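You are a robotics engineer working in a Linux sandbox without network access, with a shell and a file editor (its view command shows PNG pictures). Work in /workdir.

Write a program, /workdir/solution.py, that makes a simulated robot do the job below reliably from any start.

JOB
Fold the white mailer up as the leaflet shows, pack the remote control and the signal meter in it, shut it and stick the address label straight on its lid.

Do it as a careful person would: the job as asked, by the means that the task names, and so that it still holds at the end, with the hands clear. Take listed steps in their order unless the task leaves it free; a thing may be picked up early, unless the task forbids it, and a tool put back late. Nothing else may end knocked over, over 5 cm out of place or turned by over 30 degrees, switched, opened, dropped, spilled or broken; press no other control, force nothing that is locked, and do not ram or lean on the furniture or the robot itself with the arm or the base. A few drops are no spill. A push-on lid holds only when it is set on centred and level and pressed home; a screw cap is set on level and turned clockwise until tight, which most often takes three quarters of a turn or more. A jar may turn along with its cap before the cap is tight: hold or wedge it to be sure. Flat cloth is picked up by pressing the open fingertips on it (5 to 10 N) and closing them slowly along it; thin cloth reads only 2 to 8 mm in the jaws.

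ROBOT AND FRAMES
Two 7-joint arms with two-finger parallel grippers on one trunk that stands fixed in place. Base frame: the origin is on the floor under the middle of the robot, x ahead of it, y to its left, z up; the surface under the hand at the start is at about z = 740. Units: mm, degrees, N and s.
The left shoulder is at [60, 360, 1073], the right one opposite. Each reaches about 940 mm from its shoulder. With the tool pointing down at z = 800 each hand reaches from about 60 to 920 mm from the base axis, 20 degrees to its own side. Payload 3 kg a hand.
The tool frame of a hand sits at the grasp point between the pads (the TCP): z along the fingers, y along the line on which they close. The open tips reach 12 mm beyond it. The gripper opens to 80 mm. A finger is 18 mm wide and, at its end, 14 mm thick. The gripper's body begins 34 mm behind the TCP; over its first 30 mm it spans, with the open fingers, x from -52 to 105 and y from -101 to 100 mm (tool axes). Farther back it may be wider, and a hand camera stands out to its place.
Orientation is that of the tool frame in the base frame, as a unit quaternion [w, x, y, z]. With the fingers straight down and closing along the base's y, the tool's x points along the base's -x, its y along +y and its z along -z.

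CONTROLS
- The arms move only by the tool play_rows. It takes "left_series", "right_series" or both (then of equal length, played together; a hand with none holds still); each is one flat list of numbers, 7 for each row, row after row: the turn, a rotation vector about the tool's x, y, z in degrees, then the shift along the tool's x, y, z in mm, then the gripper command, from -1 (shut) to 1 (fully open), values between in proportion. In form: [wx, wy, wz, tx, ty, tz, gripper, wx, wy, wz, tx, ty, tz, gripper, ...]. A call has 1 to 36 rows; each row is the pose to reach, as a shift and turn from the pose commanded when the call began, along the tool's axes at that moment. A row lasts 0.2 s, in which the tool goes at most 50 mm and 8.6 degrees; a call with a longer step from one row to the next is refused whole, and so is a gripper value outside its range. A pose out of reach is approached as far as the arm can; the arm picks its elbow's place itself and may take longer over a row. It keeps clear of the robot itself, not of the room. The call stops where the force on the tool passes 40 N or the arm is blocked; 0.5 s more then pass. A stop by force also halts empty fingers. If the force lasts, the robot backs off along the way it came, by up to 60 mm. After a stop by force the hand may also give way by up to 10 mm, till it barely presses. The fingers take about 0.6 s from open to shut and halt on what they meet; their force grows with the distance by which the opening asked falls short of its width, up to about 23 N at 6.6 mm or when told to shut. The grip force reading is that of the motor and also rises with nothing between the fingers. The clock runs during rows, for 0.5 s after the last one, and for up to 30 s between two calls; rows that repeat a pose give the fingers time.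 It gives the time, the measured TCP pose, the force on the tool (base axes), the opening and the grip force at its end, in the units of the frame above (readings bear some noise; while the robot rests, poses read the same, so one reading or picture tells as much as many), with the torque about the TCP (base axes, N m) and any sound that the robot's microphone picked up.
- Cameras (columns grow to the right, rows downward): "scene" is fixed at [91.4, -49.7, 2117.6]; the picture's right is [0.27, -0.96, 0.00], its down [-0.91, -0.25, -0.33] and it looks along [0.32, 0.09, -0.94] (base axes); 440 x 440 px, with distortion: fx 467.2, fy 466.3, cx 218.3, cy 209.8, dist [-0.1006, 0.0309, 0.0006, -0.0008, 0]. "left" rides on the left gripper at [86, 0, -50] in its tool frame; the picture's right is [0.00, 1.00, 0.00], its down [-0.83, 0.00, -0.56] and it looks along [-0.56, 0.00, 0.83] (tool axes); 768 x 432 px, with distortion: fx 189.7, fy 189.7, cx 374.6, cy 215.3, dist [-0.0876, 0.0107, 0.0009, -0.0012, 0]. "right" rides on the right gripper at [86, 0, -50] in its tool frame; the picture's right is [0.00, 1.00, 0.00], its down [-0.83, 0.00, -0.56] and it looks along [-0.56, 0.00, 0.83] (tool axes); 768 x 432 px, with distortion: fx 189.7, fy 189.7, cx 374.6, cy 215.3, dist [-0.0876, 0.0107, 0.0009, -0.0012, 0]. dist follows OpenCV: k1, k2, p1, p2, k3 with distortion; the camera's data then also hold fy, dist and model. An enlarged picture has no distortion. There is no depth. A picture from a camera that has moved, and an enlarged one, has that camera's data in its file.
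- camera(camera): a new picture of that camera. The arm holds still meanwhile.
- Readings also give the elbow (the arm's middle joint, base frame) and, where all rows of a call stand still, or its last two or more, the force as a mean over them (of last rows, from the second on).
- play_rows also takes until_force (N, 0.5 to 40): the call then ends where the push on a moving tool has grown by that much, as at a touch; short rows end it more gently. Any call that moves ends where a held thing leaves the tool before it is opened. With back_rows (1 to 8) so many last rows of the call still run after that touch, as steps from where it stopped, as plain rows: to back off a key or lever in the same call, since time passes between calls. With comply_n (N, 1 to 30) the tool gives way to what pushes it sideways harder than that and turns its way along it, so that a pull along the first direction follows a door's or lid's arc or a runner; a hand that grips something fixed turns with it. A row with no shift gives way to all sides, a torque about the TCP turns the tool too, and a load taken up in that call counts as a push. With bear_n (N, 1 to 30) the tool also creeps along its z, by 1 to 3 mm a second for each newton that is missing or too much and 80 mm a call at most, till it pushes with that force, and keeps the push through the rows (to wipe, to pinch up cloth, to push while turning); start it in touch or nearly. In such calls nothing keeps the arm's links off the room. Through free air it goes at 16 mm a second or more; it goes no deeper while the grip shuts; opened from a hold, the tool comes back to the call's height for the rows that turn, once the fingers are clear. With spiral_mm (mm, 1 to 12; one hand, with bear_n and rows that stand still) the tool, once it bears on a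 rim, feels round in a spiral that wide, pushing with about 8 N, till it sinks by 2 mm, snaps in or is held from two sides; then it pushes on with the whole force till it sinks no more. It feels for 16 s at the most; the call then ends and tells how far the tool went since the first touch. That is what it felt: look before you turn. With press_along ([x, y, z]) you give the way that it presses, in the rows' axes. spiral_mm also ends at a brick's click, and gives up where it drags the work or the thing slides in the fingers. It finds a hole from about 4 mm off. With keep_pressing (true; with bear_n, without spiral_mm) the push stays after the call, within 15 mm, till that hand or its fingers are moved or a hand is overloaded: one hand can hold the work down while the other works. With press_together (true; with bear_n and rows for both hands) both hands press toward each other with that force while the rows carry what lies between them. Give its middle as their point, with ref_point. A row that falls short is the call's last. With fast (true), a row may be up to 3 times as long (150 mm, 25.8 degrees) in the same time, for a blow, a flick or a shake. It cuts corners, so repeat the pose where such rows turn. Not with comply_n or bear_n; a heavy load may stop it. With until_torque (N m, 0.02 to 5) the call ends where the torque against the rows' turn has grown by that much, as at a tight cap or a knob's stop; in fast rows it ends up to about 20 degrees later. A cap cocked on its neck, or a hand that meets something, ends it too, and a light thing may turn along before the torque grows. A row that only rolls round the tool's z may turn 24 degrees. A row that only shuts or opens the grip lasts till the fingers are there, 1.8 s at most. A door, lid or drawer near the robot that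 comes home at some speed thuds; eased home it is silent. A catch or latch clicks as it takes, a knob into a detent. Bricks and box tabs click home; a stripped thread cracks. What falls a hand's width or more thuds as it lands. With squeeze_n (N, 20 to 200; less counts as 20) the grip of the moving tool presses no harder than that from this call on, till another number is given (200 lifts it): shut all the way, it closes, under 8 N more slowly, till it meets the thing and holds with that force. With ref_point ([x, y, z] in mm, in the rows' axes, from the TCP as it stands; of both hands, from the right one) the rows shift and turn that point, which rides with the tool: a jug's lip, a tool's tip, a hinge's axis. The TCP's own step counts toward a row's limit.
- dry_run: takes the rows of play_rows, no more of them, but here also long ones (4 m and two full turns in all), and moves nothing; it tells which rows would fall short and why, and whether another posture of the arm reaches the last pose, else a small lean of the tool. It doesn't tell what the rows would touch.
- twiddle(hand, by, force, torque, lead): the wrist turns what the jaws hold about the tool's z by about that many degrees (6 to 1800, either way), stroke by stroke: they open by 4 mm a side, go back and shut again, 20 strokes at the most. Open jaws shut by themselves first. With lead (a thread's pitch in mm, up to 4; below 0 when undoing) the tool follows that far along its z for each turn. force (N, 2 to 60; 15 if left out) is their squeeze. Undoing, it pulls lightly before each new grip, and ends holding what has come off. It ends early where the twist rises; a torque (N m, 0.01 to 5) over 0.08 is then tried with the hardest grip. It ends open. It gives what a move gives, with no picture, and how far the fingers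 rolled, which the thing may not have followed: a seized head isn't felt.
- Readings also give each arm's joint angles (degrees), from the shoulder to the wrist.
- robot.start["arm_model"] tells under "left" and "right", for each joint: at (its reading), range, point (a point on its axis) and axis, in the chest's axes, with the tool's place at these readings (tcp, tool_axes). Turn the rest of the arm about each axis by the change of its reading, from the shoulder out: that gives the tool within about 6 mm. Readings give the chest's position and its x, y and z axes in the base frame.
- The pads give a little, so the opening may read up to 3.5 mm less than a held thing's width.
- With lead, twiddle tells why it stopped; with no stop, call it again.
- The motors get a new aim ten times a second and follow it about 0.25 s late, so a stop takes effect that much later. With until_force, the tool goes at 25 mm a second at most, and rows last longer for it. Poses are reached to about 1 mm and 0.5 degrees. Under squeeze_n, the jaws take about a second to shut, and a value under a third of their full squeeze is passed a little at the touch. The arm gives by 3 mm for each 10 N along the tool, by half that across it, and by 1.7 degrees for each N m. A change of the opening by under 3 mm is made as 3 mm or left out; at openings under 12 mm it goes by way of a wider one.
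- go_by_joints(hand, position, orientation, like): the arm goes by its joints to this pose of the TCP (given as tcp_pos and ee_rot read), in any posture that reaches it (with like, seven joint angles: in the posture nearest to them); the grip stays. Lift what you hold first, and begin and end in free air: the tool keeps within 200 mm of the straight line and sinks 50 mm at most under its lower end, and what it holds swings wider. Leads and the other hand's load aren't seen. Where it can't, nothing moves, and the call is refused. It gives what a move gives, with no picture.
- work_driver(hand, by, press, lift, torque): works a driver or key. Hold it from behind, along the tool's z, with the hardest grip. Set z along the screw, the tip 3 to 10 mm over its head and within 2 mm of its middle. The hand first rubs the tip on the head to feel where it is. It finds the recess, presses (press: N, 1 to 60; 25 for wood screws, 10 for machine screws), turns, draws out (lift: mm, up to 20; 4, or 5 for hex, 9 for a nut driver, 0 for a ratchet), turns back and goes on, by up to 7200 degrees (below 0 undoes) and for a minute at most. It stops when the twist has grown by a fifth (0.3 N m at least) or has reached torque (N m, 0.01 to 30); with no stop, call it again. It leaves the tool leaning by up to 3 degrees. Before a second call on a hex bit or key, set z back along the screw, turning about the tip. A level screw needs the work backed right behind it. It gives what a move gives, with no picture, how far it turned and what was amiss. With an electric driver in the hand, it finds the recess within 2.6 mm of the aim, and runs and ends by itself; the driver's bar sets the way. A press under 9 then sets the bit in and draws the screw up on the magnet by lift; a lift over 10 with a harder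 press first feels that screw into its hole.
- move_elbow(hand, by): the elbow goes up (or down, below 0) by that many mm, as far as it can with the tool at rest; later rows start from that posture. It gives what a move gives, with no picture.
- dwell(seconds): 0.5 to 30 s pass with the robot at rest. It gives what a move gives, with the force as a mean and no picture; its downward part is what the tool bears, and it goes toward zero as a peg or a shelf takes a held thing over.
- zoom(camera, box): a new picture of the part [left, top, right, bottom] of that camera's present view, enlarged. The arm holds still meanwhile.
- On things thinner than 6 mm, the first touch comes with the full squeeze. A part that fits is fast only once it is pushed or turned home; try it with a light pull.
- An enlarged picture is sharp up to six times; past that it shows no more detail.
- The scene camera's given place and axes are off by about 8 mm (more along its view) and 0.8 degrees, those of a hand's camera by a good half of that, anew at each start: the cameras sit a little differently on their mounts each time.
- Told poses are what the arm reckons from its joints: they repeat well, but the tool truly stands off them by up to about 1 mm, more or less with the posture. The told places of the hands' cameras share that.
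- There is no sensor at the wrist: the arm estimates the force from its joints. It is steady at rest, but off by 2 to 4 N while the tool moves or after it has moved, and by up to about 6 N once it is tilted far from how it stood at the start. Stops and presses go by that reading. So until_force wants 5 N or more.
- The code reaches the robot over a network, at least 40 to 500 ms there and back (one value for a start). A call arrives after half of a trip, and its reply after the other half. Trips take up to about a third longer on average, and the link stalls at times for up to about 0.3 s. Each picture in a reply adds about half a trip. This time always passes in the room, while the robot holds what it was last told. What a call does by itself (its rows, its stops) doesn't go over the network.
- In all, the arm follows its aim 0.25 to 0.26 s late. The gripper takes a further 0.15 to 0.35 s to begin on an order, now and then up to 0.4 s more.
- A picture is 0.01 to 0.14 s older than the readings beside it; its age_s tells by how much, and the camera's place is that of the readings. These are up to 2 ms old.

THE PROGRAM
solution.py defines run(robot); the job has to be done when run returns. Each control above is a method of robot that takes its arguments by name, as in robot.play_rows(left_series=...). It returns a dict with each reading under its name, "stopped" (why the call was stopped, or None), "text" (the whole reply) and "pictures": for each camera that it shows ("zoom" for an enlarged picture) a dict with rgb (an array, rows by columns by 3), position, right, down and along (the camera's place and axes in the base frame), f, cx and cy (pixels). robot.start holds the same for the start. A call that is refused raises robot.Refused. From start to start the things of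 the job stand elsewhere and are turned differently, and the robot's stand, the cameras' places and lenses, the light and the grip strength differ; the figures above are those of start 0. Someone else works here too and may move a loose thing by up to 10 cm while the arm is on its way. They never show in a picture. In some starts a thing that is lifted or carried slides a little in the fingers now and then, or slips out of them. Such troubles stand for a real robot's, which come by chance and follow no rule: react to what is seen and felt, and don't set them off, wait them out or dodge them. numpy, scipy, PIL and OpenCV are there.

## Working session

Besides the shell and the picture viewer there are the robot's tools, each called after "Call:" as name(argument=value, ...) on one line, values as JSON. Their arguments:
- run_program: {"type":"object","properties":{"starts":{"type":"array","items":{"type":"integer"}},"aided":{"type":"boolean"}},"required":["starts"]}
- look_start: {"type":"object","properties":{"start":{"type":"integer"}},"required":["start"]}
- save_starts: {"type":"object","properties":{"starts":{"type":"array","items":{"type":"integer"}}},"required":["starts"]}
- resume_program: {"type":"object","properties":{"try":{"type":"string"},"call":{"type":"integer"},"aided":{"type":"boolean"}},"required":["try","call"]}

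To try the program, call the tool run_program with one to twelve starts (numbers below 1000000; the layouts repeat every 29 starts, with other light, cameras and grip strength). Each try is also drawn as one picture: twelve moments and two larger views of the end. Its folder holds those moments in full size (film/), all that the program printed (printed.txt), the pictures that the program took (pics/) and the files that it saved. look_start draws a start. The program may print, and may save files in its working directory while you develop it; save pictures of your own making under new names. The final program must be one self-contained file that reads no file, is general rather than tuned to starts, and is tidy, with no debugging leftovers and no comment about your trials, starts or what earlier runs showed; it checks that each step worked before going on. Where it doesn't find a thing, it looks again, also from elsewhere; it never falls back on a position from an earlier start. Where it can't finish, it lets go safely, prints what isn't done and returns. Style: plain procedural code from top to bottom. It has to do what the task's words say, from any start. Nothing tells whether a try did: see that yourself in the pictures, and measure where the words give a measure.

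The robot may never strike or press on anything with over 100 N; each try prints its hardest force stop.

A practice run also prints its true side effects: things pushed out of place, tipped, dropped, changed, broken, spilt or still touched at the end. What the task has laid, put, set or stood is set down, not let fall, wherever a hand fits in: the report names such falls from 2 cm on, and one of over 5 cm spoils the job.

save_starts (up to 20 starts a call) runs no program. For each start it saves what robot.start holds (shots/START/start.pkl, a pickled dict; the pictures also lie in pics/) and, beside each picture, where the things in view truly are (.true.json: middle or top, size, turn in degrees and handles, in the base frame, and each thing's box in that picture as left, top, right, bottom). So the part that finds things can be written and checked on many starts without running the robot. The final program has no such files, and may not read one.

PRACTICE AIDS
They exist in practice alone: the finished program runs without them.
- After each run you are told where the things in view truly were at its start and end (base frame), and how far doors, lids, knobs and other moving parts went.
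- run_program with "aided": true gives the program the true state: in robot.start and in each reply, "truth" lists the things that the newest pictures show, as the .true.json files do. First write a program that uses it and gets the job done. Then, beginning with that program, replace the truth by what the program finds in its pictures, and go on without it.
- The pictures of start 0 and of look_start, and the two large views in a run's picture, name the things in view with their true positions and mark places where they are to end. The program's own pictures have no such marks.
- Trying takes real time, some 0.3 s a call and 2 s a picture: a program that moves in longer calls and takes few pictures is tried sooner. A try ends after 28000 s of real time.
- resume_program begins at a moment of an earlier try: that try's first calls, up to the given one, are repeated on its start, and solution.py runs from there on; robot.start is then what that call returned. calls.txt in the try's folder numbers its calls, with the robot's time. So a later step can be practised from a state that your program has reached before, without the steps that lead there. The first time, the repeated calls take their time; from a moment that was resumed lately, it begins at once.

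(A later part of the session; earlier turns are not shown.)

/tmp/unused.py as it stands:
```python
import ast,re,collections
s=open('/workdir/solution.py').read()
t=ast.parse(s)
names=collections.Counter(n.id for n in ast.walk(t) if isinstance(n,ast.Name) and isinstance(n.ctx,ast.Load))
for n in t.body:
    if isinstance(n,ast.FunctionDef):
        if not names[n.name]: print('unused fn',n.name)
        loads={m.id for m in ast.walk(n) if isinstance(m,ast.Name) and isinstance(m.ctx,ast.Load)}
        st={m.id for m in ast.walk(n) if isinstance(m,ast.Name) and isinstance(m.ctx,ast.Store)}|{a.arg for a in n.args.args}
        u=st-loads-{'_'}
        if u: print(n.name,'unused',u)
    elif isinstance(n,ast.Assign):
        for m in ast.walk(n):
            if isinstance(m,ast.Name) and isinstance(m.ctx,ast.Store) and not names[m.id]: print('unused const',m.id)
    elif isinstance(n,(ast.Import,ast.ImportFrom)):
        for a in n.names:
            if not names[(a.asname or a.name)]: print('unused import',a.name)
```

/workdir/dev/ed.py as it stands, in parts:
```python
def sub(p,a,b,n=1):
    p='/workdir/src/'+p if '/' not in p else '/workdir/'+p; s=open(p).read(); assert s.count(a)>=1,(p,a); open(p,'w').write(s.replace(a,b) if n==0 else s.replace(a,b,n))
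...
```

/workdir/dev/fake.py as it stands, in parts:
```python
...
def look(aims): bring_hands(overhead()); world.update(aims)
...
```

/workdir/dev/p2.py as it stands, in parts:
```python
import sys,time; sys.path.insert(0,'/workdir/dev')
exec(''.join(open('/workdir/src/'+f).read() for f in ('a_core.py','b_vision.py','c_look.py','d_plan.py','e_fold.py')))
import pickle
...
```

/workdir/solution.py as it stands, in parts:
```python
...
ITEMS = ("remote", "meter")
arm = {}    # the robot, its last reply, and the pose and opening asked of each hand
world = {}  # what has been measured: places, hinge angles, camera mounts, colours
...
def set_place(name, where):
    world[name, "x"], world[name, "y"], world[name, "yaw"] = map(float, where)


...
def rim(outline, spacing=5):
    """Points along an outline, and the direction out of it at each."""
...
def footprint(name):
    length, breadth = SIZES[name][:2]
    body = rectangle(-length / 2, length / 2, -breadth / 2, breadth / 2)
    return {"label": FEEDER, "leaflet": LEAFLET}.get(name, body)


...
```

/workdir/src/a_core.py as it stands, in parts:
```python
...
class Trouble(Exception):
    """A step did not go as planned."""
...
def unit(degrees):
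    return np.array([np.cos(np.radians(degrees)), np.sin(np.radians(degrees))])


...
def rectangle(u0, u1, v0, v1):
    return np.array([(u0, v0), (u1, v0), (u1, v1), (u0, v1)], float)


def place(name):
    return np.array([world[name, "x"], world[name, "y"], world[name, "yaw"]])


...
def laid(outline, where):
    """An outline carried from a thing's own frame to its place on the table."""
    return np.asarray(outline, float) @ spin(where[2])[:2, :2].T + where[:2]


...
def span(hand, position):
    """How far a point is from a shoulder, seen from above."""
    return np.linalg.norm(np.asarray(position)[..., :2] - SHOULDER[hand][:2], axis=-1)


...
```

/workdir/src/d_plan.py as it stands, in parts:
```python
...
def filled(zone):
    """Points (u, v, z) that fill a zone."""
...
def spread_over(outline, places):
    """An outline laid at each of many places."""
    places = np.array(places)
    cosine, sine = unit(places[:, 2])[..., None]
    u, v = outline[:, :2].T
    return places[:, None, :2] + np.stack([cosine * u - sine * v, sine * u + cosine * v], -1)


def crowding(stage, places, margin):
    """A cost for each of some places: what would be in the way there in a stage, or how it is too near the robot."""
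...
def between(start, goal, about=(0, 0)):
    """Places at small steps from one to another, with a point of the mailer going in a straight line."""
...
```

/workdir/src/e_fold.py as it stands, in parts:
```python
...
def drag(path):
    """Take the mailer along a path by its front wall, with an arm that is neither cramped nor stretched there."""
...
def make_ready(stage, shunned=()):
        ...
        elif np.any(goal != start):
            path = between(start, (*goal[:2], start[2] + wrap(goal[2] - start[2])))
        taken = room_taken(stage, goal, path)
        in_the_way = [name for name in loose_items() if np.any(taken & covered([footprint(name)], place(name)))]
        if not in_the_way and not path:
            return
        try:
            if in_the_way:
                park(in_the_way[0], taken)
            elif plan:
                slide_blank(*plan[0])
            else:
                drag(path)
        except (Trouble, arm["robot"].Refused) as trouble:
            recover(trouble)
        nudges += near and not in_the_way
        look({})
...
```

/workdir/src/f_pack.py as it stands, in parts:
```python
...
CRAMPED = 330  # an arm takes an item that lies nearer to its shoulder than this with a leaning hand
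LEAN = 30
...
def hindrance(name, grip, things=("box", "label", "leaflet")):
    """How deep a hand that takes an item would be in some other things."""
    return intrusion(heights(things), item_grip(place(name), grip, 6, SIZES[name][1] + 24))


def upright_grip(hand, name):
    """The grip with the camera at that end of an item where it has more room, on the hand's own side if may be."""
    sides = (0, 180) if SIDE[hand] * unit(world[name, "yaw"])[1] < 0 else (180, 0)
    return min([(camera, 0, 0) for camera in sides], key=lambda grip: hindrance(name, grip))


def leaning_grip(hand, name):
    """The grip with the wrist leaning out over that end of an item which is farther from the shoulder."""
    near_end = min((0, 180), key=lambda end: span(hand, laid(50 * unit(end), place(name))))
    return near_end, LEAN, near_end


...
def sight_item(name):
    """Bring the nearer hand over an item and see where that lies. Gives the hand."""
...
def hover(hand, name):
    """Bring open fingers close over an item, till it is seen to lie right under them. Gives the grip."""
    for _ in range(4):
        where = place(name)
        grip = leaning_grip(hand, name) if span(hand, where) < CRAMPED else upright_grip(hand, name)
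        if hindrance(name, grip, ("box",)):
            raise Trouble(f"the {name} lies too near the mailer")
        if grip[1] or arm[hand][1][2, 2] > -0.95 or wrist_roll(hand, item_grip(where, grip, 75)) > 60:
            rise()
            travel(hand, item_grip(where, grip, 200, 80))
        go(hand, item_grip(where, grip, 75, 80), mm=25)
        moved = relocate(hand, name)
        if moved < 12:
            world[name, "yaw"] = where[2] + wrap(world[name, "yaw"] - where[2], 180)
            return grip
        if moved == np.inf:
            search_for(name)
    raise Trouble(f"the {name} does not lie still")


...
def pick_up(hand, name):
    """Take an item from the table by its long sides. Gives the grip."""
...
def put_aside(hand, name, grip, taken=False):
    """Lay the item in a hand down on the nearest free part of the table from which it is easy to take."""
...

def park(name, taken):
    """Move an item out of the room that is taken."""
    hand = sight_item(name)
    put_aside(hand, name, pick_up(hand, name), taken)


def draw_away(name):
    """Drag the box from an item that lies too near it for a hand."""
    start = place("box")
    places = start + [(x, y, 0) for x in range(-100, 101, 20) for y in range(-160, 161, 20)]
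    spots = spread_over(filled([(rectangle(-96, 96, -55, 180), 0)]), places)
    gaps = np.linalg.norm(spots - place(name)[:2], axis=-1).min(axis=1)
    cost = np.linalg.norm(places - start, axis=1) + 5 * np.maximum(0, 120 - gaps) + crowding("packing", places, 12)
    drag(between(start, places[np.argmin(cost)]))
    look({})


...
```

```bash
cd /workdir && cp -r src /tmp/src_144 && cat > /tmp/e1.py <<'EOF'
exec(open('dev/ed.py').read())
sub('f_pack.py', '''def leaning_grip(hand, name):
    """The grip with the wrist leaning out over that end of an item which is farther from the shoulder."""
    near_end = min((0, 180), key=lambda end: span(hand, laid(50 * unit(end), place(name))))
    return near_end, LEAN, near_end
''', '''def free_grips(hand, name):
    """The grips on an item that suit the arm and are clear of the mailer, the handiest first.

    Near the shoulder, the wrist leans out over the item's farther end.
    """
    distance = span(hand, place(name))
    near_end = min((0, 180), key=lambda end: span(hand, laid(50 * unit(end), place(name))))
    grips = [(near_end, LEAN, near_end)] if distance < CRAMPED else []
    if distance > CRAMPED - 45:
        grips.append(upright_grip(hand, name))
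    return [grip for grip in grips if not hindrance(name, grip, ("box",))]
''')
sub('f_pack.py', '''        where = place(name)
        grip = leaning_grip(hand, name) if span(hand, where) < CRAMPED else upright_grip(hand, name)
        if hindrance(name, grip, ("box",)):
            raise Trouble(f"the {name} lies too near the mailer")
''', '''        where, grips = place(name), free_grips(hand, name)
        if not grips:
            raise Trouble(f"the {name} lies too near the mailer")
        grip = grips[0]
''')
sub('f_pack.py', '''def park(name, taken):
    """Move an item out of the room that is taken."""
    hand = sight_item(name)
    put_aside(hand, name, pick_up(hand, name), taken)


def draw_away(name):
    """Drag the box from an item that lies too near it for a hand."""
    start = place("box")
    places = start + [(x, y, 0) for x in range(-100, 101, 20) for y in range(-160, 161, 20)]
    spots = spread_over(filled([(rectangle(-96, 96, -55, 180), 0)]), places)
    gaps = np.linalg.norm(spots - place(name)[:2], axis=-1).min(axis=1)
    cost = np.linalg.norm(places - start, axis=1) + 5 * np.maximum(0, 120 - gaps) + crowding("packing", places, 12)
    drag(between(start, places[np.argmin(cost)]))
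    look({})
''', '''def draw_away(name, stage):
    """Drag the mailer from an item that lies too near it for a hand."""
    start = place("box")
    places = start + [(x, y, 0) for x in range(-100, 101, 20) for y in range(-160, 161, 20)]
    spots = spread_over(filled([(rectangle(-110, 110, -55, 180), 0)]), places)
    gaps = np.linalg.norm(spots - place(name)[:2], axis=-1).min(axis=1)
    cost = np.linalg.norm(places - start, axis=1) + 5 * np.maximum(0, 145 - gaps) + crowding(stage, places, 12)
    drag(between(start, places[np.argmin(cost)]))
    look({})


def get_at(name, stage):
    """Bring a hand over an item, with room for the fingers to take it. Gives the hand."""
    hand = sight_item(name)
    if not free_grips(hand, name):
        draw_away(name, stage)
        hand = sight_item(name)
    return hand


def park(name, stage, taken):
    """Move an item out of the room that is taken."""
    hand = get_at(name, stage)
    put_aside(hand, name, pick_up(hand, name), taken)
''')
sub('f_pack.py', '''    hand = sight_item(name)
    if hindrance(name, upright_grip(hand, name), ("box",)):
        draw_away(name)
        hand = sight_item(name)
    while (grip''', '''    hand = get_at(name, "packing")
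    while (grip''')
sub('e_fold.py', "park(in_the_way[0], taken)", "park(in_the_way[0], stage, taken)")
EOF
python /tmp/e1.py && grep -n "leaning_grip" src/*.py; cat mk.py; cat dev/hook.py; sed -n 1,60p dev/fake.py
```

```text
"""mk.py [final] [stop=K] [resume=RUN:K] [call=N exp=FILE] [keep=0] [joints=1]"""
import sys,glob,base64,zlib,pickle,os
o=dict(a.split('=') if '=' in a else (a,1) for a in sys.argv[1:])
s=''.join(open(f).read() for f in sorted(glob.glob('/workdir/src/[a-h]_*.py')))
if 'final' not in o:
    s+=open('/workdir/dev/debug.py').read()
    s+=f"\nSTOP={o.get('stop',99)}\nKEEP={o.get('keep',1)}\nJOINTS={o.get('joints',0)}\nRESUME=None\n"
    if 'resume' in o:
        r,k=o['resume'].split(':'); d=(glob.glob(f'/workdir/runs/{r}') or glob.glob(f'/workdir/runs/{r}*'))[0]
        st=pickle.load(open(f'{d}/state{int(k):02d}.pkl','rb'))
        if 'call' in o:
            st['n']=int(o['call'])
            if os.path.exists(d+'/snap.pkl'):
                sn=pickle.loads(pickle.load(open(d+'/snap.pkl','rb'))[st['n']]); st['world'].update(sn['world']); st['arm'].update(sn['arm']); st['exact']=True
        s+=f"RESUME=pickle.loads(zlib.decompress(base64.b64decode({base64.b64encode(zlib.compress(pickle.dumps(st)))!r})))\n"
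        print(d.split('/')[-1],'call',st['n'])
    for k in ('extra','exp'):
        if k in o: s+=open(o[k]).read()
open('/workdir/solution.py','w').write(s)
compile(s,'solution.py','exec')


import traceback as _tb
_recover = recover
def recover(trouble):
    print([f.name + ":" + str(f.lineno) for f in _tb.extract_tb(trouble.__traceback__)], arm["reply"]["clock"])
    for h in HANDS:
        print(h, arm["reply"][h + "_tcp_pos"], arm["reply"][h + "_joint angles"], arm["reply"][h + "_elbow"])
    print("box", place("box").round())
    _recover(trouble)
"""Kinematic stand-in for the robot: checks reach, joint limits and arm-arm distance for every layout."""
import sys,time,pickle,traceback; sys.path.insert(0,'/workdir/dev')
import glob
exec(compile(''.join(open(f).read() for f in sorted(glob.glob('/workdir/src/[a-h]_*.py'))).replace('for hand in fingers) < 1.5','for hand in fingers) < -1').replace('7.5 < thickness < 12','True'),'sol','exec'))
np.set_printoptions(precision=0,suppress=True,linewidth=200)
import os; V=os.environ.get('V'); GAP=float(os.environ.get('GAP',10))
ST=pickle.load(open('/workdir/shots/1/start.pkl','rb'))
def seg(a,b,n=6): return np.linspace(a,b,n)
class Fake:
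    Refused=RuntimeError
    def __init__(s):
        s.start=ST; s.q={h:np.array(ST[h+'_joint angles'],float) for h in HANDS}; s.w={h:80 for h in HANDS}; s.notes={}; s.t=0; s.last=0
    def note(s,kind,val):
        fr=[f.name for f in traceback.extract_stack() if f.filename=='sol' and f.name not in('go','move','<lambda>','achieve','fold_box','run','fill_box','shut_box','label_box','jaws','travel','bring_hands','bear','rise')]
        fr=fr or ['survey']
        k=(fr[0] if fr[0]!='make_ready' or len(fr)<2 else fr[1])+':'+kind; s.notes[k]=max(s.notes.get(k,0),round(val))
    def track(s,h,p,R,q,it=12):
        low,high=np.array(ST['arm_model'][h]['range']).T
        for i in range(it):
            p1,R1,P,A=forward(h,q); e=np.append((p-p1)/300,cv2.Rodrigues(R@R1.T)[0])
            if abs(e).max()<0.002 and i: break
            J=np.hstack([np.cross(A,p1-P)/300,A]).T
            for _ in range(2):
                d=np.degrees(J.T@np.linalg.solve(J@J.T+0.001*np.eye(6),e)); J[:,((q<=low)&(d<0))|((q>=high)&(d>0))]=0
            q=np.clip(q+d*min(1,15/(abs(d).max()+1e-9)),low,high)
        p1,R1,P,A=forward(h,q); return q,np.linalg.norm(p1-p)+100*np.linalg.norm(cv2.Rodrigues(R@R1.T)[0])
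    def body(s,h):
        p,R,P,A=forward(h,s.q[h])
        W,b,f,z=P[5],SIDE[h]*A[5],SIDE[h]*A[4],R[:,2]
        pts=np.vstack([seg(P[1],P[3]),seg(P[3],W-220*f,4),W-180*f+52*b,seg(W-140*f+80*b,W-50*f+95*b,3),W+30*b,W+82*b,W,seg(P[6]-122*z,P[6]-30*z,3),p+seg((0,-72,-66),(0,72,-66))@R.T,p+np.array([(86,0,-62),(0,0,0)])@R.T])
        return pts,np.array([65]*6+[58]*4+[40]+[30]*3+[58,52,50]+[45]*3+[33]*6+[20,10])
    def gap(s):
        (a,ra),(b,rb)=s.body('left'),s.body('right')
        d=np.linalg.norm(a[:,None]-b,axis=2)-ra[:,None]-rb
        return d.min(),np.unravel_index(d.argmin(),d.shape)
    def check(s):
        (a,ra),(b,rb)=s.body('left'),s.body('right')
        d=(np.linalg.norm(a[:,None]-b,axis=2)-ra[:,None]-rb); d[20:,20:]+=25; d=d.min()
        if d<GAP: s.note('arms',GAP-d)
        for pts,r in((a,ra),(b,rb)):
            d=(under(s.top,pts[:-8])+TABLE-pts[:-8,2]+r[:-8]*0.7).max()
            if d>0: s.note('link',d)
    def reply(s):
        r={'stopped':None,'text':'','heard':'click'}
        for h in HANDS:
            p,R=s.pose[h]; x,y,z,w=Rotation.from_matrix(R).as_quat()
            r.update({h+'_tcp_pos':p,h+'_ee_rot':[w,x,y,z],h+'_width':s.w[h],h+'_wrist_force':[0,0,0],h+'_joint angles':s.q[h]})
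        return r
    def play_rows(s,**kw):
        base=dict(s.pose); rows={h:np.reshape(kw[h+'_series'],(-1,7)) for h in HANDS if h+'_series' in kw}
        for k in range(len(next(iter(rows.values())))):
            for h,r in rows.items():
                p,R=base[h]; s.pose[h]=(p+R@r[k,3:6],R@turn(r[k,:3],1)); s.w[h]=max((r[k,6]+1)*40,s.held)
                q,e=s.track(h,*s.pose[h],s.q[h]); s.q[h]=q
                if e>3:
                    s.note('reach'+h[0],e)
                    if V and e>s.last+8: s.last=e; print('  reach',h,round(e),s.pose[h][0],q,[f.name+':'+str(f.lineno) for f in traceback.extract_stack()[-6:-2]])
                elif k==0: s.last=0
                P=s.pose[h][0]+hand_points(s.pose[h][1],s.w[h]); t=under(s.top,P); d=np.where(t>0,t+TABLE-P[:,2],0).max()
                if d>0 and not s.free: s.note('hit'+h[0],d)
```

```bash
cd /workdir && python mk.py final && python /tmp/unused.py; awk 'length>120' solution.py; cp solution.py /tmp/final_145.py; cat dev/hook.py >> solution.py && cat >> solution.py <<'EOF'

_free = free_grips
def free_grips(hand, name):
    g = _free(hand, name)
    if world["back"] < 30 and span(hand, place(name)) < CRAMPED:
        g = [x for x in g if x[1]]
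    print("grips", name, place(name).round(), g)
    return g
_draw = draw_away
def draw_away(name, stage):
    print("draw_away from", place("box").round(), arm["reply"]["clock"])
    _draw(name, stage)
    print("   to", place("box").round())
_fill = fill_box
def fill_box():
    start = place("box")
    outline = filled([(rectangle(-96, 96, -55, 55), 0), (rectangle(-96, 96, 55, 190), 0)])
    items = np.vstack([laid(rim(footprint(n), 10)[0][:, :2], place(n)) for n in ITEMS])
    places = start + [(x, y, 0) for x in range(-60, 101, 10) for y in range(0, 301, 10)]
    gaps = np.linalg.norm(spread_over(outline, places)[:, :, None] - items, axis=-1).min(axis=(1, 2))
    good = []
    for w, g in zip(places, gaps):
        if 15 < g < 40:
            set_place("box", w)
            if any(not _free("left", n) for n in ITEMS):
                good.append((np.linalg.norm(w - start), *w))
    set_place("box", start)
    print("near places", len(good), min(good, default=None))
    if good:
        drag(between(start, np.array(min(good)[1:])))
        look({})
    _fill()
EOF
cat dev/monitor.py >> solution.py; python -c "import ast;ast.parse(open('solution.py').read())"
```

```text
(no output)
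```

Call:
run_program(starts=[240,254])

```text
start 240: the program ran to its end; ended at 1187 s after 614 calls; force stops 0; side effects: none; picture: runs/145_start240/film.png
truly, at the start (base frame, mm): white mailer middle [366.0, -142.0, 741.0], turned -89.0 degrees; remote control middle [603.0, 197.0, 748.0], turned 171.0 degrees; white mailer inside top [370.0, -142.0, 743.0], turned -89.0 degrees; signal meter middle [340.0, 211.0, 748.0], turned -119.0 degrees; address label middle [622.0, -359.0, 815.0], turned -86.0 degrees; label feeder middle [663.0, -356.0, 777.0], turned -86.0 degrees; white mailer right lid wing middle [528.0, -245.0, 741.0], turned to 0.0 degrees (shut 90.0, open 0.0); white mailer right back ear middle [447.0, -255.0, 741.0], turned to 0.0 degrees (shut 90.0, open 0.0); white mailer right inner wall middle [369.0, -332.0, 741.0], turned to -0.0 degrees (shut 90.0, open 0.0); white mailer right wall top middle [369.0, -300.0, 741.0], turned to -0.0 degrees (shut 90.0, open 0.0); white mailer right outer wall middle [368.0, -267.0, 741.0], turned to -0.0 degrees (shut 90.0, open 0.0); leaflet middle [824.0, -17.0, 873.0], turned -90.0 degrees; white mailer lid middle [526.0, -139.0, 741.0], turned to -0.0 degrees (shut 90.0, open 0.0); white mailer back wall middle [447.0, -140.0, 741.0], turned to -0.0 degrees (shut 90.0, open 0.0); white mailer right front ear middle [288.0, -258.0, 741.0], turned to -0.0 degrees (shut 90.0, open 0.0); white mailer tuck flap middle [602.0, -137.0, 741.0], turned to -0.0 degrees (shut 90.0, open 0.0)
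truly, at the end (base frame, mm): white mailer inside top [448.0, 3.0, 743.0], turned 0.0 degrees; signal meter middle [445.0, 3.0, 767.0], turned 0.0 degrees; address label middle [471.0, -1.0, 800.0], turned 1.0 degrees; white mailer lid middle [448.0, -1.0, 798.0], turned to 91.5 degrees (shut 90.0, open 0.0); white mailer back wall middle [447.0, 50.0, 771.0], turned to 91.1 degrees (shut 90.0, open 0.0); white mailer front wall middle [448.0, -53.0, 771.0], turned to 89.3 degrees (shut 90.0, open 0.0); white mailer right wall top middle [540.0, 0.0, 800.0], turned to 93.6 degrees (shut 90.0, open 0.0); white mailer tuck flap middle [448.0, -50.0, 770.0], turned to 88.1 degrees (shut 90.0, open 0.0); white mailer right lid wing middle [532.0, 1.0, 777.0], turned to 90.1 degrees (shut 90.0, open 0.0); white mailer right inner wall middle [537.0, 0.0, 771.0], turned to 85.6 degrees (shut 90.0, open 0.0); white mailer right outer wall middle [544.0, 0.0, 771.0], turned to 89.5 degrees (shut 90.0, open 0.0); white mailer left wall top middle [355.0, -2.0, 800.0], turned to 93.8 degrees (shut 90.0, open 0.0); white mailer left front ear middle [355.0, -31.0, 770.0], turned to 89.4 degrees (shut 90.0, open 0.0); white mailer left lid wing middle [363.0, 0.0, 777.0], turned to 89.5 degrees (shut 90.0, open 0.0); white mailer left inner wall middle [359.0, -2.0, 771.0], turned to 85.5 degrees (shut 90.0, open 0.0); white mailer left outer wall middle [352.0, -2.0, 771.0], turned to 89.6 degrees (shut 90.0, open 0.0)
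truly, parts that move: white mailer right lid wing turns from 90 (shut) to 0 (open) degrees: 0 at the start, 0 to 153.2 on the way, 90.1 at the end; white mailer right back ear turns from 90 (shut) to 0 (open) degrees: 0 at the start, -46.9 to 147.6 on the way, 89.5 at the end; white mailer right inner wall turns from 90 (shut) to 0 (open) degrees: -0 at the start, -0 to 111.1 on the way, 85.6 at the end; white mailer right wall top turns from 90 (shut) to 0 (open) degrees: -0 at the start, -0.4 to 93.8 on the way, 93.6 at the end; white mailer right outer wall turns from 90 (shut) to 0 (open) degrees: -0 at the start, -0.1 to 90.4 on the way, 89.5 at the end; white mailer lid turns from 90 (shut) to 0 (open) degrees: -0 at the start, -140 to 91.5 on the way, 91.5 at the end; white mailer back wall turns from 90 (shut) to 0 (open) degrees: -0 at the start, -0 to 151.9 on the way, 91.1 at the end; white mailer right front ear turns from 90 (shut) to 0 (open) degrees: -0 at the start, -38.1 to 143.8 on the way, 89.4 at the end
grips meter [339. 210.  61.] []
draw_away from [438.  -3. -90.] 142.7
   to [357. -83. -90.]
grips meter [338. 211.  59.] [(180, 30, 180)]
near places 48 (np.float64(20.0), np.float64(448.6989120087677), np.float64(29.5694445826461), np.float64(-89.95410378470157))
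grips remote [604. 196.  -9.] []
draw_away from [448.  30. -90.] 791.3
   to [447. -70. -90.]
grips remote [604. 196.  -9.] [(180, 0, 0)]
['achieve:1933', '<lambda>:1967', 'pack:1604', 'pick_up:1536'] 829.1
left [603.9, 195.5, 767.6] [17.8, 34.0, -0.9, 121.3, 0.9, 24.7, 7.1] [293.9, 286.0, 1288.9]
right [510.1, -340.2, 999.6] [9.1, -3.0, -6.8, 130.9, 0.4, 67.2, 2.1] [126.0, -358.9, 1393.0]
box [447. -70. -90.]
Trouble: a finger came down on something by the remote
grips remote [595. 253.  -7.] [(180, 0, 0)]
grips remote [595. 253.  -7.] [(180, 0, 0)]
grips meter [461. 409.  58.] [(0, 0, 0)]
grips meter [461. 409.  58.] [(0, 0, 0)]
The mailer is folded, packed, shut and labelled.

start 254: the program ran to its end; ended at 1081 s after 565 calls; force stops 0; side effects: none; picture: runs/145_start254/film.png
truly, at the start (base frame, mm): white mailer middle [451.0, -65.0, 741.0], turned -82.0 degrees; remote control middle [557.0, 352.0, 748.0], turned -95.0 degrees; white mailer inside top [455.0, -64.0, 743.0], turned -82.0 degrees; signal meter middle [555.0, 186.0, 748.0], turned -90.0 degrees; address label middle [482.0, -362.0, 815.0], turned -114.0 degrees; label feeder middle [519.0, -379.0, 777.0], turned -114.0 degrees; white mailer left lid wing middle [596.0, 62.0, 741.0], turned to 0.0 degrees (shut 90.0, open 0.0); white mailer left back ear middle [515.0, 60.0, 741.0], turned to 0.0 degrees (shut 90.0, open 0.0); white mailer right lid wing middle [625.0, -148.0, 741.0], turned to 0.0 degrees (shut 90.0, open 0.0); white mailer right back ear middle [545.0, -168.0, 741.0], turned to 0.0 degrees (shut 90.0, open 0.0); white mailer left inner wall middle [426.0, 124.0, 741.0], turned to -0.0 degrees (shut 90.0, open 0.0); white mailer right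 inner wall middle [477.0, -253.0, 741.0], turned to 0.0 degrees (shut 90.0, open 0.0); white mailer left wall top middle [430.0, 92.0, 741.0], turned to -0.0 degrees (shut 90.0, open 0.0); white mailer right wall top middle [472.0, -222.0, 741.0], turned to 0.0 degrees (shut 90.0, open 0.0); white mailer left outer wall middle [435.0, 60.0, 741.0], turned to -0.0 degrees (shut 90.0, open 0.0); white mailer right outer wall middle [468.0, -189.0, 741.0], turned to -0.0 degrees (shut 90.0, open 0.0)
truly, at the end (base frame, mm): signal meter middle [446.0, 19.0, 767.0], turned -1.0 degrees; address label middle [471.0, 11.0, 800.0], turned -1.0 degrees; white mailer lid middle [448.0, 12.0, 798.0], turned to 91.5 degrees (shut 90.0, open 0.0); white mailer back wall middle [449.0, 62.0, 771.0], turned to 91.1 degrees (shut 90.0, open 0.0); white mailer right wall top middle [541.0, 10.0, 800.0], turned to 91.3 degrees (shut 90.0, open 0.0); white mailer front wall middle [448.0, -41.0, 771.0], turned to 89.3 degrees (shut 90.0, open 0.0); white mailer tuck flap middle [448.0, -38.0, 770.0], turned to 88.1 degrees (shut 90.0, open 0.0); white mailer right lid wing middle [533.0, 12.0, 777.0], turned to 89.4 degrees (shut 90.0, open 0.0); white mailer right inner wall middle [537.0, 10.0, 772.0], turned to 88.0 degrees (shut 90.0, open 0.0); white mailer left wall top middle [356.0, 12.0, 800.0], turned to 93.9 degrees (shut 90.0, open 0.0); white mailer right outer wall middle [544.0, 10.0, 771.0], turned to 89.5 degrees (shut 90.0, open 0.0); white mailer left lid wing middle [364.0, 14.0, 777.0], turned to 89.8 degrees (shut 90.0, open 0.0); white mailer left front ear middle [355.0, -17.0, 770.0], turned to 89.4 degrees (shut 90.0, open 0.0); white mailer left inner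 wall middle [359.0, 12.0, 771.0], turned to 85.4 degrees (shut 90.0, open 0.0); white mailer left outer wall middle [352.0, 12.0, 771.0], turned to 89.6 degrees (shut 90.0, open 0.0); label feeder middle [519.0, -379.0, 777.0], turned -114.0 degrees
truly, parts that move: white mailer left lid wing turns from 90 (shut) to 0 (open) degrees: 0 at the start, 0 to 152.7 on the way, 89.8 at the end; white mailer left back ear turns from 90 (shut) to 0 (open) degrees: 0 at the start, -40.9 to 147.5 on the way, 89.5 at the end; white mailer right lid wing turns from 90 (shut) to 0 (open) degrees: 0 at the start, 0 to 151.5 on the way, 89.4 at the end; white mailer right back ear turns from 90 (shut) to 0 (open) degrees: 0 at the start, -40.9 to 147.9 on the way, 89.5 at the end; white mailer left inner wall turns from 90 (shut) to 0 (open) degrees: -0 at the start, -0 to 107.7 on the way, 85.4 at the end; white mailer right inner wall turns from 90 (shut) to 0 (open) degrees: 0 at the start, 0 to 112.9 on the way, 88 at the end; white mailer left wall top turns from 90 (shut) to 0 (open) degrees: -0 at the start, -0.4 to 98.2 on the way, 93.9 at the end; white mailer right wall top turns from 90 (shut) to 0 (open) degrees: 0 at the start, -0.4 to 91.5 on the way, 91.3 at the end
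grips meter [556. 185. -90.] [(180, 0, 0)]
grips meter [556. 185. -90.] [(180, 0, 0)]
near places 0 None
grips remote [559. 350.  84.] [(0, 0, 0)]
grips remote [559. 350.  84.] [(0, 0, 0)]
grips remote [546. 343.  80.] [(0, 0, 0)]
grips remote [534. 268.  84.] [(0, 0, 0)]
grips meter [461. 392. -89.] [(180, 0, 0)]
grips meter [461. 392. -89.] [(180, 0, 0)]
The mailer is folded, packed, shut and labelled.
```

```bash
cd /workdir && python mk.py final && python /tmp/unused.py; awk 'length>120' solution.py; cmp solution.py /tmp/final_145.py && cp -r src /tmp/src_145; wc -l solution.py; df -h /workdir | tail -1
```

```text
2002 solution.py
/dev/vda        252G   17G   65G  21% /
```

Call:
run_program(starts=[261,262,263,264,265,266,267,268,269,270])

```text
start 261: the program ran to its end; ended at 1117 s after 541 calls; force stops 1, the hardest at 40 N; side effects: none; picture: runs/146_start261/film.png
truly, at the start (base frame, mm): white mailer middle [458.0, -12.0, 741.0], turned -79.0 degrees; remote control middle [485.0, 488.0, 748.0], turned -155.0 degrees; white mailer inside top [462.0, -11.0, 743.0], turned -79.0 degrees; signal meter middle [632.0, 238.0, 748.0], turned -94.0 degrees; address label middle [621.0, -303.0, 815.0], turned -112.0 degrees; label feeder middle [659.0, -318.0, 777.0], turned -112.0 degrees; white mailer right lid wing middle [636.0, -85.0, 741.0], turned to 0.0 degrees (shut 90.0, open 0.0); white mailer right back ear middle [558.0, -109.0, 741.0], turned to 0.0 degrees (shut 90.0, open 0.0); white mailer right inner wall middle [495.0, -198.0, 741.0], turned to -0.0 degrees (shut 90.0, open 0.0); white mailer right wall top middle [489.0, -167.0, 741.0], turned to -0.0 degrees (shut 90.0, open 0.0); white mailer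 right outer wall middle [482.0, -135.0, 741.0], turned to -0.0 degrees (shut 90.0, open 0.0); white mailer left inner wall middle [422.0, 175.0, 741.0], turned to -0.0 degrees (shut 90.0, open 0.0); white mailer lid middle [616.0, 19.0, 741.0], turned to -0.0 degrees (shut 90.0, open 0.0); white mailer left wall top middle [428.0, 144.0, 741.0], turned to -0.0 degrees (shut 90.0, open 0.0); white mailer back wall middle [538.0, 4.0, 741.0], turned to -0.0 degrees (shut 90.0, open 0.0); white mailer tuck flap middle [690.0, 34.0, 741.0], turned to -0.0 degrees (shut 90.0, open 0.0)
truly, at the end (base frame, mm): white mailer inside top [470.0, 17.0, 743.0], turned 0.0 degrees; signal meter middle [475.0, 16.0, 767.0], turned -1.0 degrees; address label middle [493.0, 13.0, 800.0], turned 0.0 degrees; white mailer lid middle [470.0, 13.0, 798.0], turned to 91.5 degrees (shut 90.0, open 0.0); white mailer back wall middle [470.0, 63.0, 771.0], turned to 91.1 degrees (shut 90.0, open 0.0); white mailer right wall top middle [563.0, 13.0, 800.0], turned to 93.5 degrees (shut 90.0, open 0.0); white mailer front wall middle [470.0, -39.0, 771.0], turned to 89.3 degrees (shut 90.0, open 0.0); white mailer tuck flap middle [470.0, -36.0, 770.0], turned to 88.1 degrees (shut 90.0, open 0.0); white mailer right lid wing middle [555.0, 14.0, 777.0], turned to 89.8 degrees (shut 90.0, open 0.0); white mailer right inner wall middle [559.0, 13.0, 771.0], turned to 85.8 degrees (shut 90.0, open 0.0); white mailer right outer wall middle [566.0, 13.0, 771.0], turned to 89.5 degrees (shut 90.0, open 0.0); white mailer left wall top middle [377.0, 13.0, 800.0], turned to 93.7 degrees (shut 90.0, open 0.0); white mailer left front ear middle [378.0, -17.0, 770.0], turned to 89.4 degrees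 (shut 90.0, open 0.0); white mailer left lid wing middle [386.0, 14.0, 777.0], turned to 90.0 degrees (shut 90.0, open 0.0); white mailer left inner wall middle [381.0, 13.0, 771.0], turned to 85.6 degrees (shut 90.0, open 0.0); white mailer left outer wall middle [374.0, 13.0, 771.0], turned to 89.5 degrees (shut 90.0, open 0.0)
truly, parts that move: white mailer right lid wing turns from 90 (shut) to 0 (open) degrees: 0 at the start, 0 to 152.3 on the way, 89.8 at the end; white mailer right back ear turns from 90 (shut) to 0 (open) degrees: 0 at the start, -40.3 to 147.6 on the way, 89.5 at the end; white mailer right inner wall turns from 90 (shut) to 0 (open) degrees: -0 at the start, -0 to 110.2 on the way, 85.8 at the end; white mailer right wall top turns from 90 (shut) to 0 (open) degrees: -0 at the start, -0.4 to 93.9 on the way, 93.5 at the end; white mailer right outer wall turns from 90 (shut) to 0 (open) degrees: -0 at the start, -0.3 to 90.5 on the way, 89.5 at the end; white mailer left inner wall turns from 90 (shut) to 0 (open) degrees: -0 at the start, -0 to 109.4 on the way, 85.6 at the end; white mailer lid turns from 90 (shut) to 0 (open) degrees: -0 at the start, -140 to 91.5 on the way, 91.5 at the end; white mailer left wall top turns from 90 (shut) to 0 (open) degrees: -0 at the start, -0.4 to 98.2 on the way, 93.7 at the end
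Trouble: a move was stopped: stopped in row 1 (left hand): the force on the tool passed its limit at 40 N (the readings are from after the stop); the commanded pose is now the measured one
Trouble: the meter slipped out of the fingers
The mailer is folded, packed, shut and labelled.

start 262: the program ran to its end; ended at 1145 s after 578 calls; force stops 1, the hardest at 40 N; side effects: none; picture: runs/146_start262/film.png
truly, at the start (base frame, mm): white mailer middle [376.0, -50.0, 741.0], turned -88.0 degrees; remote control middle [443.0, 286.0, 748.0], turned -112.0 degrees; white mailer inside top [380.0, -50.0, 743.0], turned -88.0 degrees; signal meter middle [667.0, 295.0, 748.0], turned -174.0 degrees; address label middle [560.0, -399.0, 815.0], turned -82.0 degrees; label feeder middle [601.0, -393.0, 777.0], turned -82.0 degrees; white mailer right lid wing middle [540.0, -152.0, 741.0], turned to 0.0 degrees (shut 90.0, open 0.0); white mailer right back ear middle [459.0, -163.0, 741.0], turned to 0.0 degrees (shut 90.0, open 0.0); white mailer right inner wall middle [381.0, -240.0, 741.0], turned to -0.0 degrees (shut 90.0, open 0.0); white mailer right wall top middle [380.0, -208.0, 741.0], turned to -0.0 degrees (shut 90.0, open 0.0); white mailer right outer wall middle [379.0, -175.0, 741.0], turned to -0.0 degrees (shut 90.0, open 0.0); white mailer left inner wall middle [371.0, 140.0, 741.0], turned to -0.0 degrees (shut 90.0, open 0.0); white mailer left wall top middle [372.0, 108.0, 741.0], turned to -0.0 degrees (shut 90.0, open 0.0); white mailer left back ear middle [453.0, 67.0, 741.0], turned to 0.0 degrees (shut 90.0, open 0.0); white mailer lid middle [537.0, -46.0, 741.0], turned to -0.0 degrees (shut 90.0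, open 0.0); white mailer left lid wing middle [534.0, 60.0, 741.0], turned to 0.0 degrees (shut 90.0, open 0.0)
truly, at the end (base frame, mm): signal meter middle [447.0, -3.0, 767.0], turned -1.0 degrees; address label middle [469.0, -5.0, 800.0], turned -1.0 degrees; white mailer lid middle [447.0, -4.0, 798.0], turned to 91.5 degrees (shut 90.0, open 0.0); white mailer back wall middle [448.0, 46.0, 771.0], turned to 91.1 degrees (shut 90.0, open 0.0); white mailer front wall middle [446.0, -56.0, 771.0], turned to 89.3 degrees (shut 90.0, open 0.0); white mailer right wall top middle [540.0, -6.0, 800.0], turned to 93.2 degrees (shut 90.0, open 0.0); white mailer tuck flap middle [446.0, -53.0, 770.0], turned to 88.1 degrees (shut 90.0, open 0.0); white mailer right lid wing middle [532.0, -4.0, 777.0], turned to 90.0 degrees (shut 90.0, open 0.0); white mailer right inner wall middle [536.0, -6.0, 771.0], turned to 86.1 degrees (shut 90.0, open 0.0); white mailer left wall top middle [354.0, -3.0, 800.0], turned to 93.7 degrees (shut 90.0, open 0.0); white mailer right outer wall middle [543.0, -6.0, 771.0], turned to 89.5 degrees (shut 90.0, open 0.0); white mailer left front ear middle [354.0, -33.0, 770.0], turned to 89.4 degrees (shut 90.0, open 0.0); white mailer left lid wing middle [362.0, -2.0, 777.0], turned to 89.5 degrees (shut 90.0, open 0.0); white mailer left inner wall middle [358.0, -3.0, 771.0], turned to 85.6 degrees (shut 90.0, open 0.0); white mailer left outer wall middle [351.0, -3.0, 771.0], turned to 89.5 degrees (shut 90.0, open 0.0); leaflet middle [790.0, -65.0, 873.0], turned -85.0 degrees
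truly, parts that move: white mailer right lid wing turns from 90 (shut) to 0 (open) degrees: 0 at the start, 0 to 152.2 on the way, 90 at the end; white mailer right back ear turns from 90 (shut) to 0 (open) degrees: 0 at the start, -43.6 to 147.6 on the way, 89.5 at the end; white mailer right inner wall turns from 90 (shut) to 0 (open) degrees: -0 at the start, -0 to 110.6 on the way, 86.1 at the end; white mailer right wall top turns from 90 (shut) to 0 (open) degrees: -0 at the start, -0.4 to 93.5 on the way, 93.2 at the end; white mailer right outer wall turns from 90 (shut) to 0 (open) degrees: -0 at the start, -0.1 to 90.5 on the way, 89.5 at the end; white mailer left inner wall turns from 90 (shut) to 0 (open) degrees: -0 at the start, -0 to 109.3 on the way, 85.6 at the end; white mailer left wall top turns from 90 (shut) to 0 (open) degrees: -0 at the start, -0.4 to 98.1 on the way, 93.7 at the end; white mailer left back ear turns from 90 (shut) to 0 (open) degrees: 0 at the start, -43.6 to 147.6 on the way, 89.5 at the end
Trouble: a move was stopped: stopped in row 1 (left hand): the force on the tool passed its limit at 40 N (the readings are from after the stop); the commanded pose is now the measured one
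The mailer is folded, packed, shut and labelled.

start 263: the program ran to its end; ended at 1041 s after 523 calls; force stops 1, the hardest at 40 N; side effects: none; picture: runs/146_start263/film.png
truly, at the start (base frame, mm): white mailer middle [526.0, 139.0, 741.0], turned -89.0 degrees; remote control middle [548.0, 489.0, 748.0], turned 56.0 degrees; white mailer inside top [530.0, 139.0, 743.0], turned -89.0 degrees; signal meter middle [679.0, 461.0, 748.0], turned 164.0 degrees; address label middle [754.0, -183.0, 815.0], turned -80.0 degrees; white mailer right inner wall middle [531.0, -51.0, 741.0], turned to -0.0 degrees (shut 90.0, open 0.0); white mailer right wall top middle [530.0, -19.0, 741.0], turned to -0.0 degrees (shut 90.0, open 0.0); white mailer right front ear middle [450.0, 22.0, 741.0], turned to -0.0 degrees (shut 90.0, open 0.0); white mailer right outer wall middle [530.0, 14.0, 741.0], turned to -0.0 degrees (shut 90.0, open 0.0); white mailer right back ear middle [609.0, 26.0, 741.0], turned to 0.0 degrees (shut 90.0, open 0.0); white mailer front wall middle [446.0, 137.0, 741.0], turned to 0.0 degrees (shut 90.0, open 0.0); white mailer left inner wall middle [522.0, 329.0, 741.0], turned to -0.0 degrees (shut 90.0, open 0.0); white mailer right lid wing middle [690.0, 37.0, 741.0], turned to 0.0 degrees (shut 90.0, open 0.0); white mailer left wall top middle [522.0, 297.0, 741.0], turned to -0.0 degrees (shut 90.0, open 0.0); white mailer back wall middle [607.0, 141.0, 741.0], turned to -0.0 degrees (shut 90.0, open 0.0); white mailer left front ear middle [444.0, 252.0, 741.0], turned to -0.0 degrees (shut 90.0, open 0.0)
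truly, at the end (base frame, mm): signal meter middle [512.0, 19.0, 767.0], turned 178.0 degrees; address label middle [541.0, 14.0, 800.0], turned 0.0 degrees; white mailer lid middle [519.0, 15.0, 798.0], turned to 91.5 degrees (shut 90.0, open 0.0); white mailer back wall middle [519.0, 66.0, 771.0], turned to 91.1 degrees (shut 90.0, open 0.0); white mailer right wall top middle [612.0, 15.0, 800.0], turned to 92.8 degrees (shut 90.0, open 0.0); white mailer front wall middle [519.0, -37.0, 771.0], turned to 89.3 degrees (shut 90.0, open 0.0); white mailer tuck flap middle [519.0, -34.0, 770.0], turned to 88.1 degrees (shut 90.0, open 0.0); white mailer right lid wing middle [604.0, 16.0, 777.0], turned to 89.3 degrees (shut 90.0, open 0.0); white mailer right inner wall middle [608.0, 15.0, 772.0], turned to 86.5 degrees (shut 90.0, open 0.0); white mailer right outer wall middle [615.0, 15.0, 771.0], turned to 89.5 degrees (shut 90.0, open 0.0); white mailer left wall top middle [426.0, 15.0, 800.0], turned to 93.8 degrees (shut 90.0, open 0.0); white mailer left front ear middle [426.0, -15.0, 770.0], turned to 89.4 degrees (shut 90.0, open 0.0); white mailer left lid wing middle [434.0, 16.0, 777.0], turned to 89.2 degrees (shut 90.0, open 0.0); white mailer left inner wall middle [430.0, 15.0, 771.0], turned to 85.5 degrees (shut 90.0, open 0.0); white mailer left outer wall middle [423.0, 15.0, 771.0], turned to 89.6 degrees (shut 90.0, open 0.0); label feeder middle [794.0, -176.0, 777.0], turned -80.0 degrees
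truly, parts that move: white mailer right inner wall turns from 90 (shut) to 0 (open) degrees: -0 at the start, -0 to 111 on the way, 86.5 at the end; white mailer right wall top turns from 90 (shut) to 0 (open) degrees: -0 at the start, -0.4 to 93.1 on the way, 92.8 at the end; white mailer right front ear turns from 90 (shut) to 0 (open) degrees: -0 at the start, -28.6 to 144.2 on the way, 89.4 at the end; white mailer right outer wall turns from 90 (shut) to 0 (open) degrees: -0 at the start, -0 to 90.4 on the way, 89.5 at the end; white mailer right back ear turns from 90 (shut) to 0 (open) degrees: 0 at the start, -43.2 to 147.7 on the way, 89.5 at the end; white mailer front wall turns from 90 (shut) to 0 (open) degrees: 0 at the start, 0 to 148.8 on the way, 89.3 at the end; white mailer left inner wall turns from 90 (shut) to 0 (open) degrees: -0 at the start, -0 to 109.9 on the way, 85.5 at the end; white mailer right lid wing turns from 90 (shut) to 0 (open) degrees: 0 at the start, 0 to 151.1 on the way, 89.3 at the end
Trouble: a move was stopped: stopped in row 15 (right hand): the force on the tool passed its limit at 40 N (the readings are from after the stop); the commanded pose is now the measured one
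The mailer is folded, packed, shut and labelled.

start 264: the program ran to its end; ended at 1176 s after 550 calls; force stops 1, the hardest at 40 N; side effects: none; picture: runs/146_start264/film.png
truly, at the start (base frame, mm): white mailer middle [506.0, 157.0, 741.0], turned -72.0 degrees; remote control middle [635.0, 424.0, 748.0], turned 76.0 degrees; white mailer inside top [510.0, 158.0, 743.0], turned -72.0 degrees; signal meter middle [753.0, 358.0, 748.0], turned 175.0 degrees; address label middle [709.0, -274.0, 815.0], turned -88.0 degrees; white mailer left back ear middle [546.0, 291.0, 741.0], turned to 0.0 degrees (shut 90.0, open 0.0); white mailer left wall top middle [457.0, 308.0, 741.0], turned to -0.0 degrees (shut 90.0, open 0.0); white mailer left inner wall middle [447.0, 338.0, 741.0], turned to -0.0 degrees (shut 90.0, open 0.0); white mailer left outer wall middle [467.0, 276.0, 741.0], turned to -0.0 degrees (shut 90.0, open 0.0); white mailer left lid wing middle [626.0, 307.0, 741.0], turned to 0.0 degrees (shut 90.0, open 0.0); white mailer left front ear middle [395.0, 242.0, 741.0], turned to -0.0 degrees (shut 90.0, open 0.0); white mailer back wall middle [583.0, 182.0, 741.0], turned to -0.0 degrees (shut 90.0, open 0.0); white mailer right inner wall middle [564.0, -24.0, 741.0], turned to -0.0 degrees (shut 90.0, open 0.0); white mailer lid middle [659.0, 206.0, 741.0], turned to -0.0 degrees (shut 90.0, open 0.0); white mailer right wall top middle [555.0, 6.0, 741.0], turned to -0.0 degrees (shut 90.0, open 0.0); white mailer front wall middle [429.0, 132.0, 741.0], turned to 0.0 degrees (shut 90.0, open 0.0)
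truly, at the end (base frame, mm): signal meter middle [518.0, 16.0, 767.0], turned 179.0 degrees; address label middle [540.0, 13.0, 800.0], turned -1.0 degrees; white mailer lid middle [519.0, 14.0, 798.0], turned to 91.5 degrees (shut 90.0, open 0.0); white mailer back wall middle [519.0, 64.0, 771.0], turned to 91.1 degrees (shut 90.0, open 0.0); white mailer front wall middle [518.0, -38.0, 771.0], turned to 89.3 degrees (shut 90.0, open 0.0); white mailer right wall top middle [611.0, 12.0, 800.0], turned to 92.2 degrees (shut 90.0, open 0.0); white mailer tuck flap middle [518.0, -35.0, 770.0], turned to 88.1 degrees (shut 90.0, open 0.0); white mailer right lid wing middle [603.0, 14.0, 777.0], turned to 90.5 degrees (shut 90.0, open 0.0); white mailer right inner wall middle [608.0, 13.0, 772.0], turned to 87.1 degrees (shut 90.0, open 0.0); white mailer left wall top middle [426.0, 14.0, 800.0], turned to 92.3 degrees (shut 90.0, open 0.0); white mailer right outer wall middle [615.0, 12.0, 771.0], turned to 89.5 degrees (shut 90.0, open 0.0); white mailer left front ear middle [426.0, -15.0, 770.0], turned to 89.4 degrees (shut 90.0, open 0.0); white mailer left lid wing middle [434.0, 16.0, 777.0], turned to 89.6 degrees (shut 90.0, open 0.0); white mailer left inner wall middle [430.0, 14.0, 772.0], turned to 87.0 degrees (shut 90.0, open 0.0); white mailer left outer wall middle [423.0, 15.0, 771.0], turned to 89.5 degrees (shut 90.0, open 0.0); label feeder middle [750.0, -273.0, 777.0], turned -88.0 degrees
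truly, parts that move: white mailer left back ear turns from 90 (shut) to 0 (open) degrees: 0 at the start, -41 to 148 on the way, 89.5 at the end; white mailer left wall top turns from 90 (shut) to 0 (open) degrees: -0 at the start, -0.4 to 98.3 on the way, 92.3 at the end; white mailer left inner wall turns from 90 (shut) to 0 (open) degrees: -0 at the start, -0 to 110 on the way, 87 at the end; white mailer left outer wall turns from 90 (shut) to 0 (open) degrees: -0 at the start, -0 to 90.4 on the way, 89.5 at the end; white mailer left lid wing turns from 90 (shut) to 0 (open) degrees: 0 at the start, 0 to 151.2 on the way, 89.6 at the end; white mailer left front ear turns from 90 (shut) to 0 (open) degrees: -0 at the start, -28.6 to 143.8 on the way, 89.4 at the end; white mailer back wall turns from 90 (shut) to 0 (open) degrees: -0 at the start, -0 to 150 on the way, 91.1 at the end; white mailer right inner wall turns from 90 (shut) to 0 (open) degrees: -0 at the start, -0 to 111.8 on the way, 87.1 at the end
Trouble: a move was stopped: stopped in row 8 (left hand): the force on the tool passed its limit at 40 N (the readings are from after the stop); the commanded pose is now the measured one
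Trouble: the remote was not between the fingers
The mailer is folded, packed, shut and labelled.

start 265: the program ran to its end; ended at 1120 s after 530 calls; force stops 0; side effects: none; picture: runs/146_start265/film.png
truly, at the start (base frame, mm): white mailer middle [472.0, -112.0, 741.0], turned -117.0 degrees; remote control middle [515.0, 335.0, 748.0], turned 50.0 degrees; white mailer inside top [476.0, -114.0, 743.0], turned -117.0 degrees; signal meter middle [653.0, 264.0, 748.0], turned -165.0 degrees; address label middle [686.0, -390.0, 815.0], turned -91.0 degrees; white mailer right back ear middle [492.0, -250.0, 741.0], turned to 0.0 degrees (shut 90.0, open 0.0); white mailer right outer wall middle [416.0, -224.0, 741.0], turned to -0.0 degrees (shut 90.0, open 0.0); white mailer right lid wing middle [568.0, -279.0, 741.0], turned to 0.0 degrees (shut 90.0, open 0.0); white mailer back wall middle [545.0, -148.0, 741.0], turned to -0.0 degrees (shut 90.0, open 0.0); white mailer right wall top middle [401.0, -253.0, 741.0], turned to -0.0 degrees (shut 90.0, open 0.0); white mailer right inner wall middle [386.0, -282.0, 741.0], turned to -0.0 degrees (shut 90.0, open 0.0); white mailer lid middle [616.0, -184.0, 741.0], turned to -0.0 degrees (shut 90.0, open 0.0); white mailer left inner wall middle [558.0, 58.0, 741.0], turned to -0.0 degrees (shut 90.0, open 0.0); white mailer right front ear middle [349.0, -179.0, 741.0], turned to -0.0 degrees (shut 90.0, open 0.0); white mailer front wall middle [400.0, -76.0, 741.0], turned to 0.0 degrees (shut 90.0, open 0.0); white mailer tuck flap middle [683.0, -218.0, 741.0], turned to -0.0 degrees (shut 90.0, open 0.0)
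truly, at the end (base frame, mm): white mailer inside top [447.0, 9.0, 743.0], turned 0.0 degrees; signal meter middle [446.0, 10.0, 767.0], turned -2.0 degrees; address label middle [469.0, 5.0, 800.0], turned 0.0 degrees; white mailer lid middle [447.0, 5.0, 798.0], turned to 91.5 degrees (shut 90.0, open 0.0); white mailer back wall middle [447.0, 56.0, 771.0], turned to 91.1 degrees (shut 90.0, open 0.0); white mailer front wall middle [447.0, -47.0, 771.0], turned to 89.3 degrees (shut 90.0, open 0.0); white mailer right wall top middle [540.0, 5.0, 800.0], turned to 91.9 degrees (shut 90.0, open 0.0); white mailer tuck flap middle [447.0, -44.0, 770.0], turned to 88.1 degrees (shut 90.0, open 0.0); white mailer right lid wing middle [532.0, 6.0, 777.0], turned to 89.3 degrees (shut 90.0, open 0.0); white mailer right inner wall middle [536.0, 5.0, 772.0], turned to 87.4 degrees (shut 90.0, open 0.0); white mailer right outer wall middle [543.0, 5.0, 771.0], turned to 89.5 degrees (shut 90.0, open 0.0); white mailer left wall top middle [354.0, 5.0, 800.0], turned to 93.6 degrees (shut 90.0, open 0.0); white mailer left front ear middle [354.0, -24.0, 770.0], turned to 89.4 degrees (shut 90.0, open 0.0); white mailer left lid wing middle [362.0, 6.0, 777.0], turned to 89.6 degrees (shut 90.0, open 0.0); white mailer left inner wall middle [358.0, 5.0, 771.0], turned to 85.7 degrees (shut 90.0, open 0.0); white mailer left outer wall middle [351.0, 5.0, 771.0], turned to 89.5 degrees (shut 90.0, open 0.0)
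truly, parts that move: white mailer right back ear turns from 90 (shut) to 0 (open) degrees: 0 at the start, -36.3 to 147.8 on the way, 89.5 at the end; white mailer right outer wall turns from 90 (shut) to 0 (open) degrees: -0 at the start, -0.1 to 90.5 on the way, 89.5 at the end; white mailer right lid wing turns from 90 (shut) to 0 (open) degrees: 0 at the start, 0 to 151.1 on the way, 89.3 at the end; white mailer back wall turns from 90 (shut) to 0 (open) degrees: -0 at the start, -0 to 148.8 on the way, 91.1 at the end; white mailer right wall top turns from 90 (shut) to 0 (open) degrees: -0 at the start, -0.4 to 92.9 on the way, 91.9 at the end; white mailer right inner wall turns from 90 (shut) to 0 (open) degrees: -0 at the start, -0 to 116.1 on the way, 87.4 at the end; white mailer lid turns from 90 (shut) to 0 (open) degrees: -0 at the start, -140 to 91.5 on the way, 91.5 at the end; white mailer left inner wall turns from 90 (shut) to 0 (open) degrees: -0 at the start, -0 to 108.7 on the way, 85.7 at the end
The mailer is folded, packed, shut and labelled.

start 266: the program ran to its end; ended at 1203 s after 609 calls; force stops 0; side effects: none; picture: runs/146_start266/film.png
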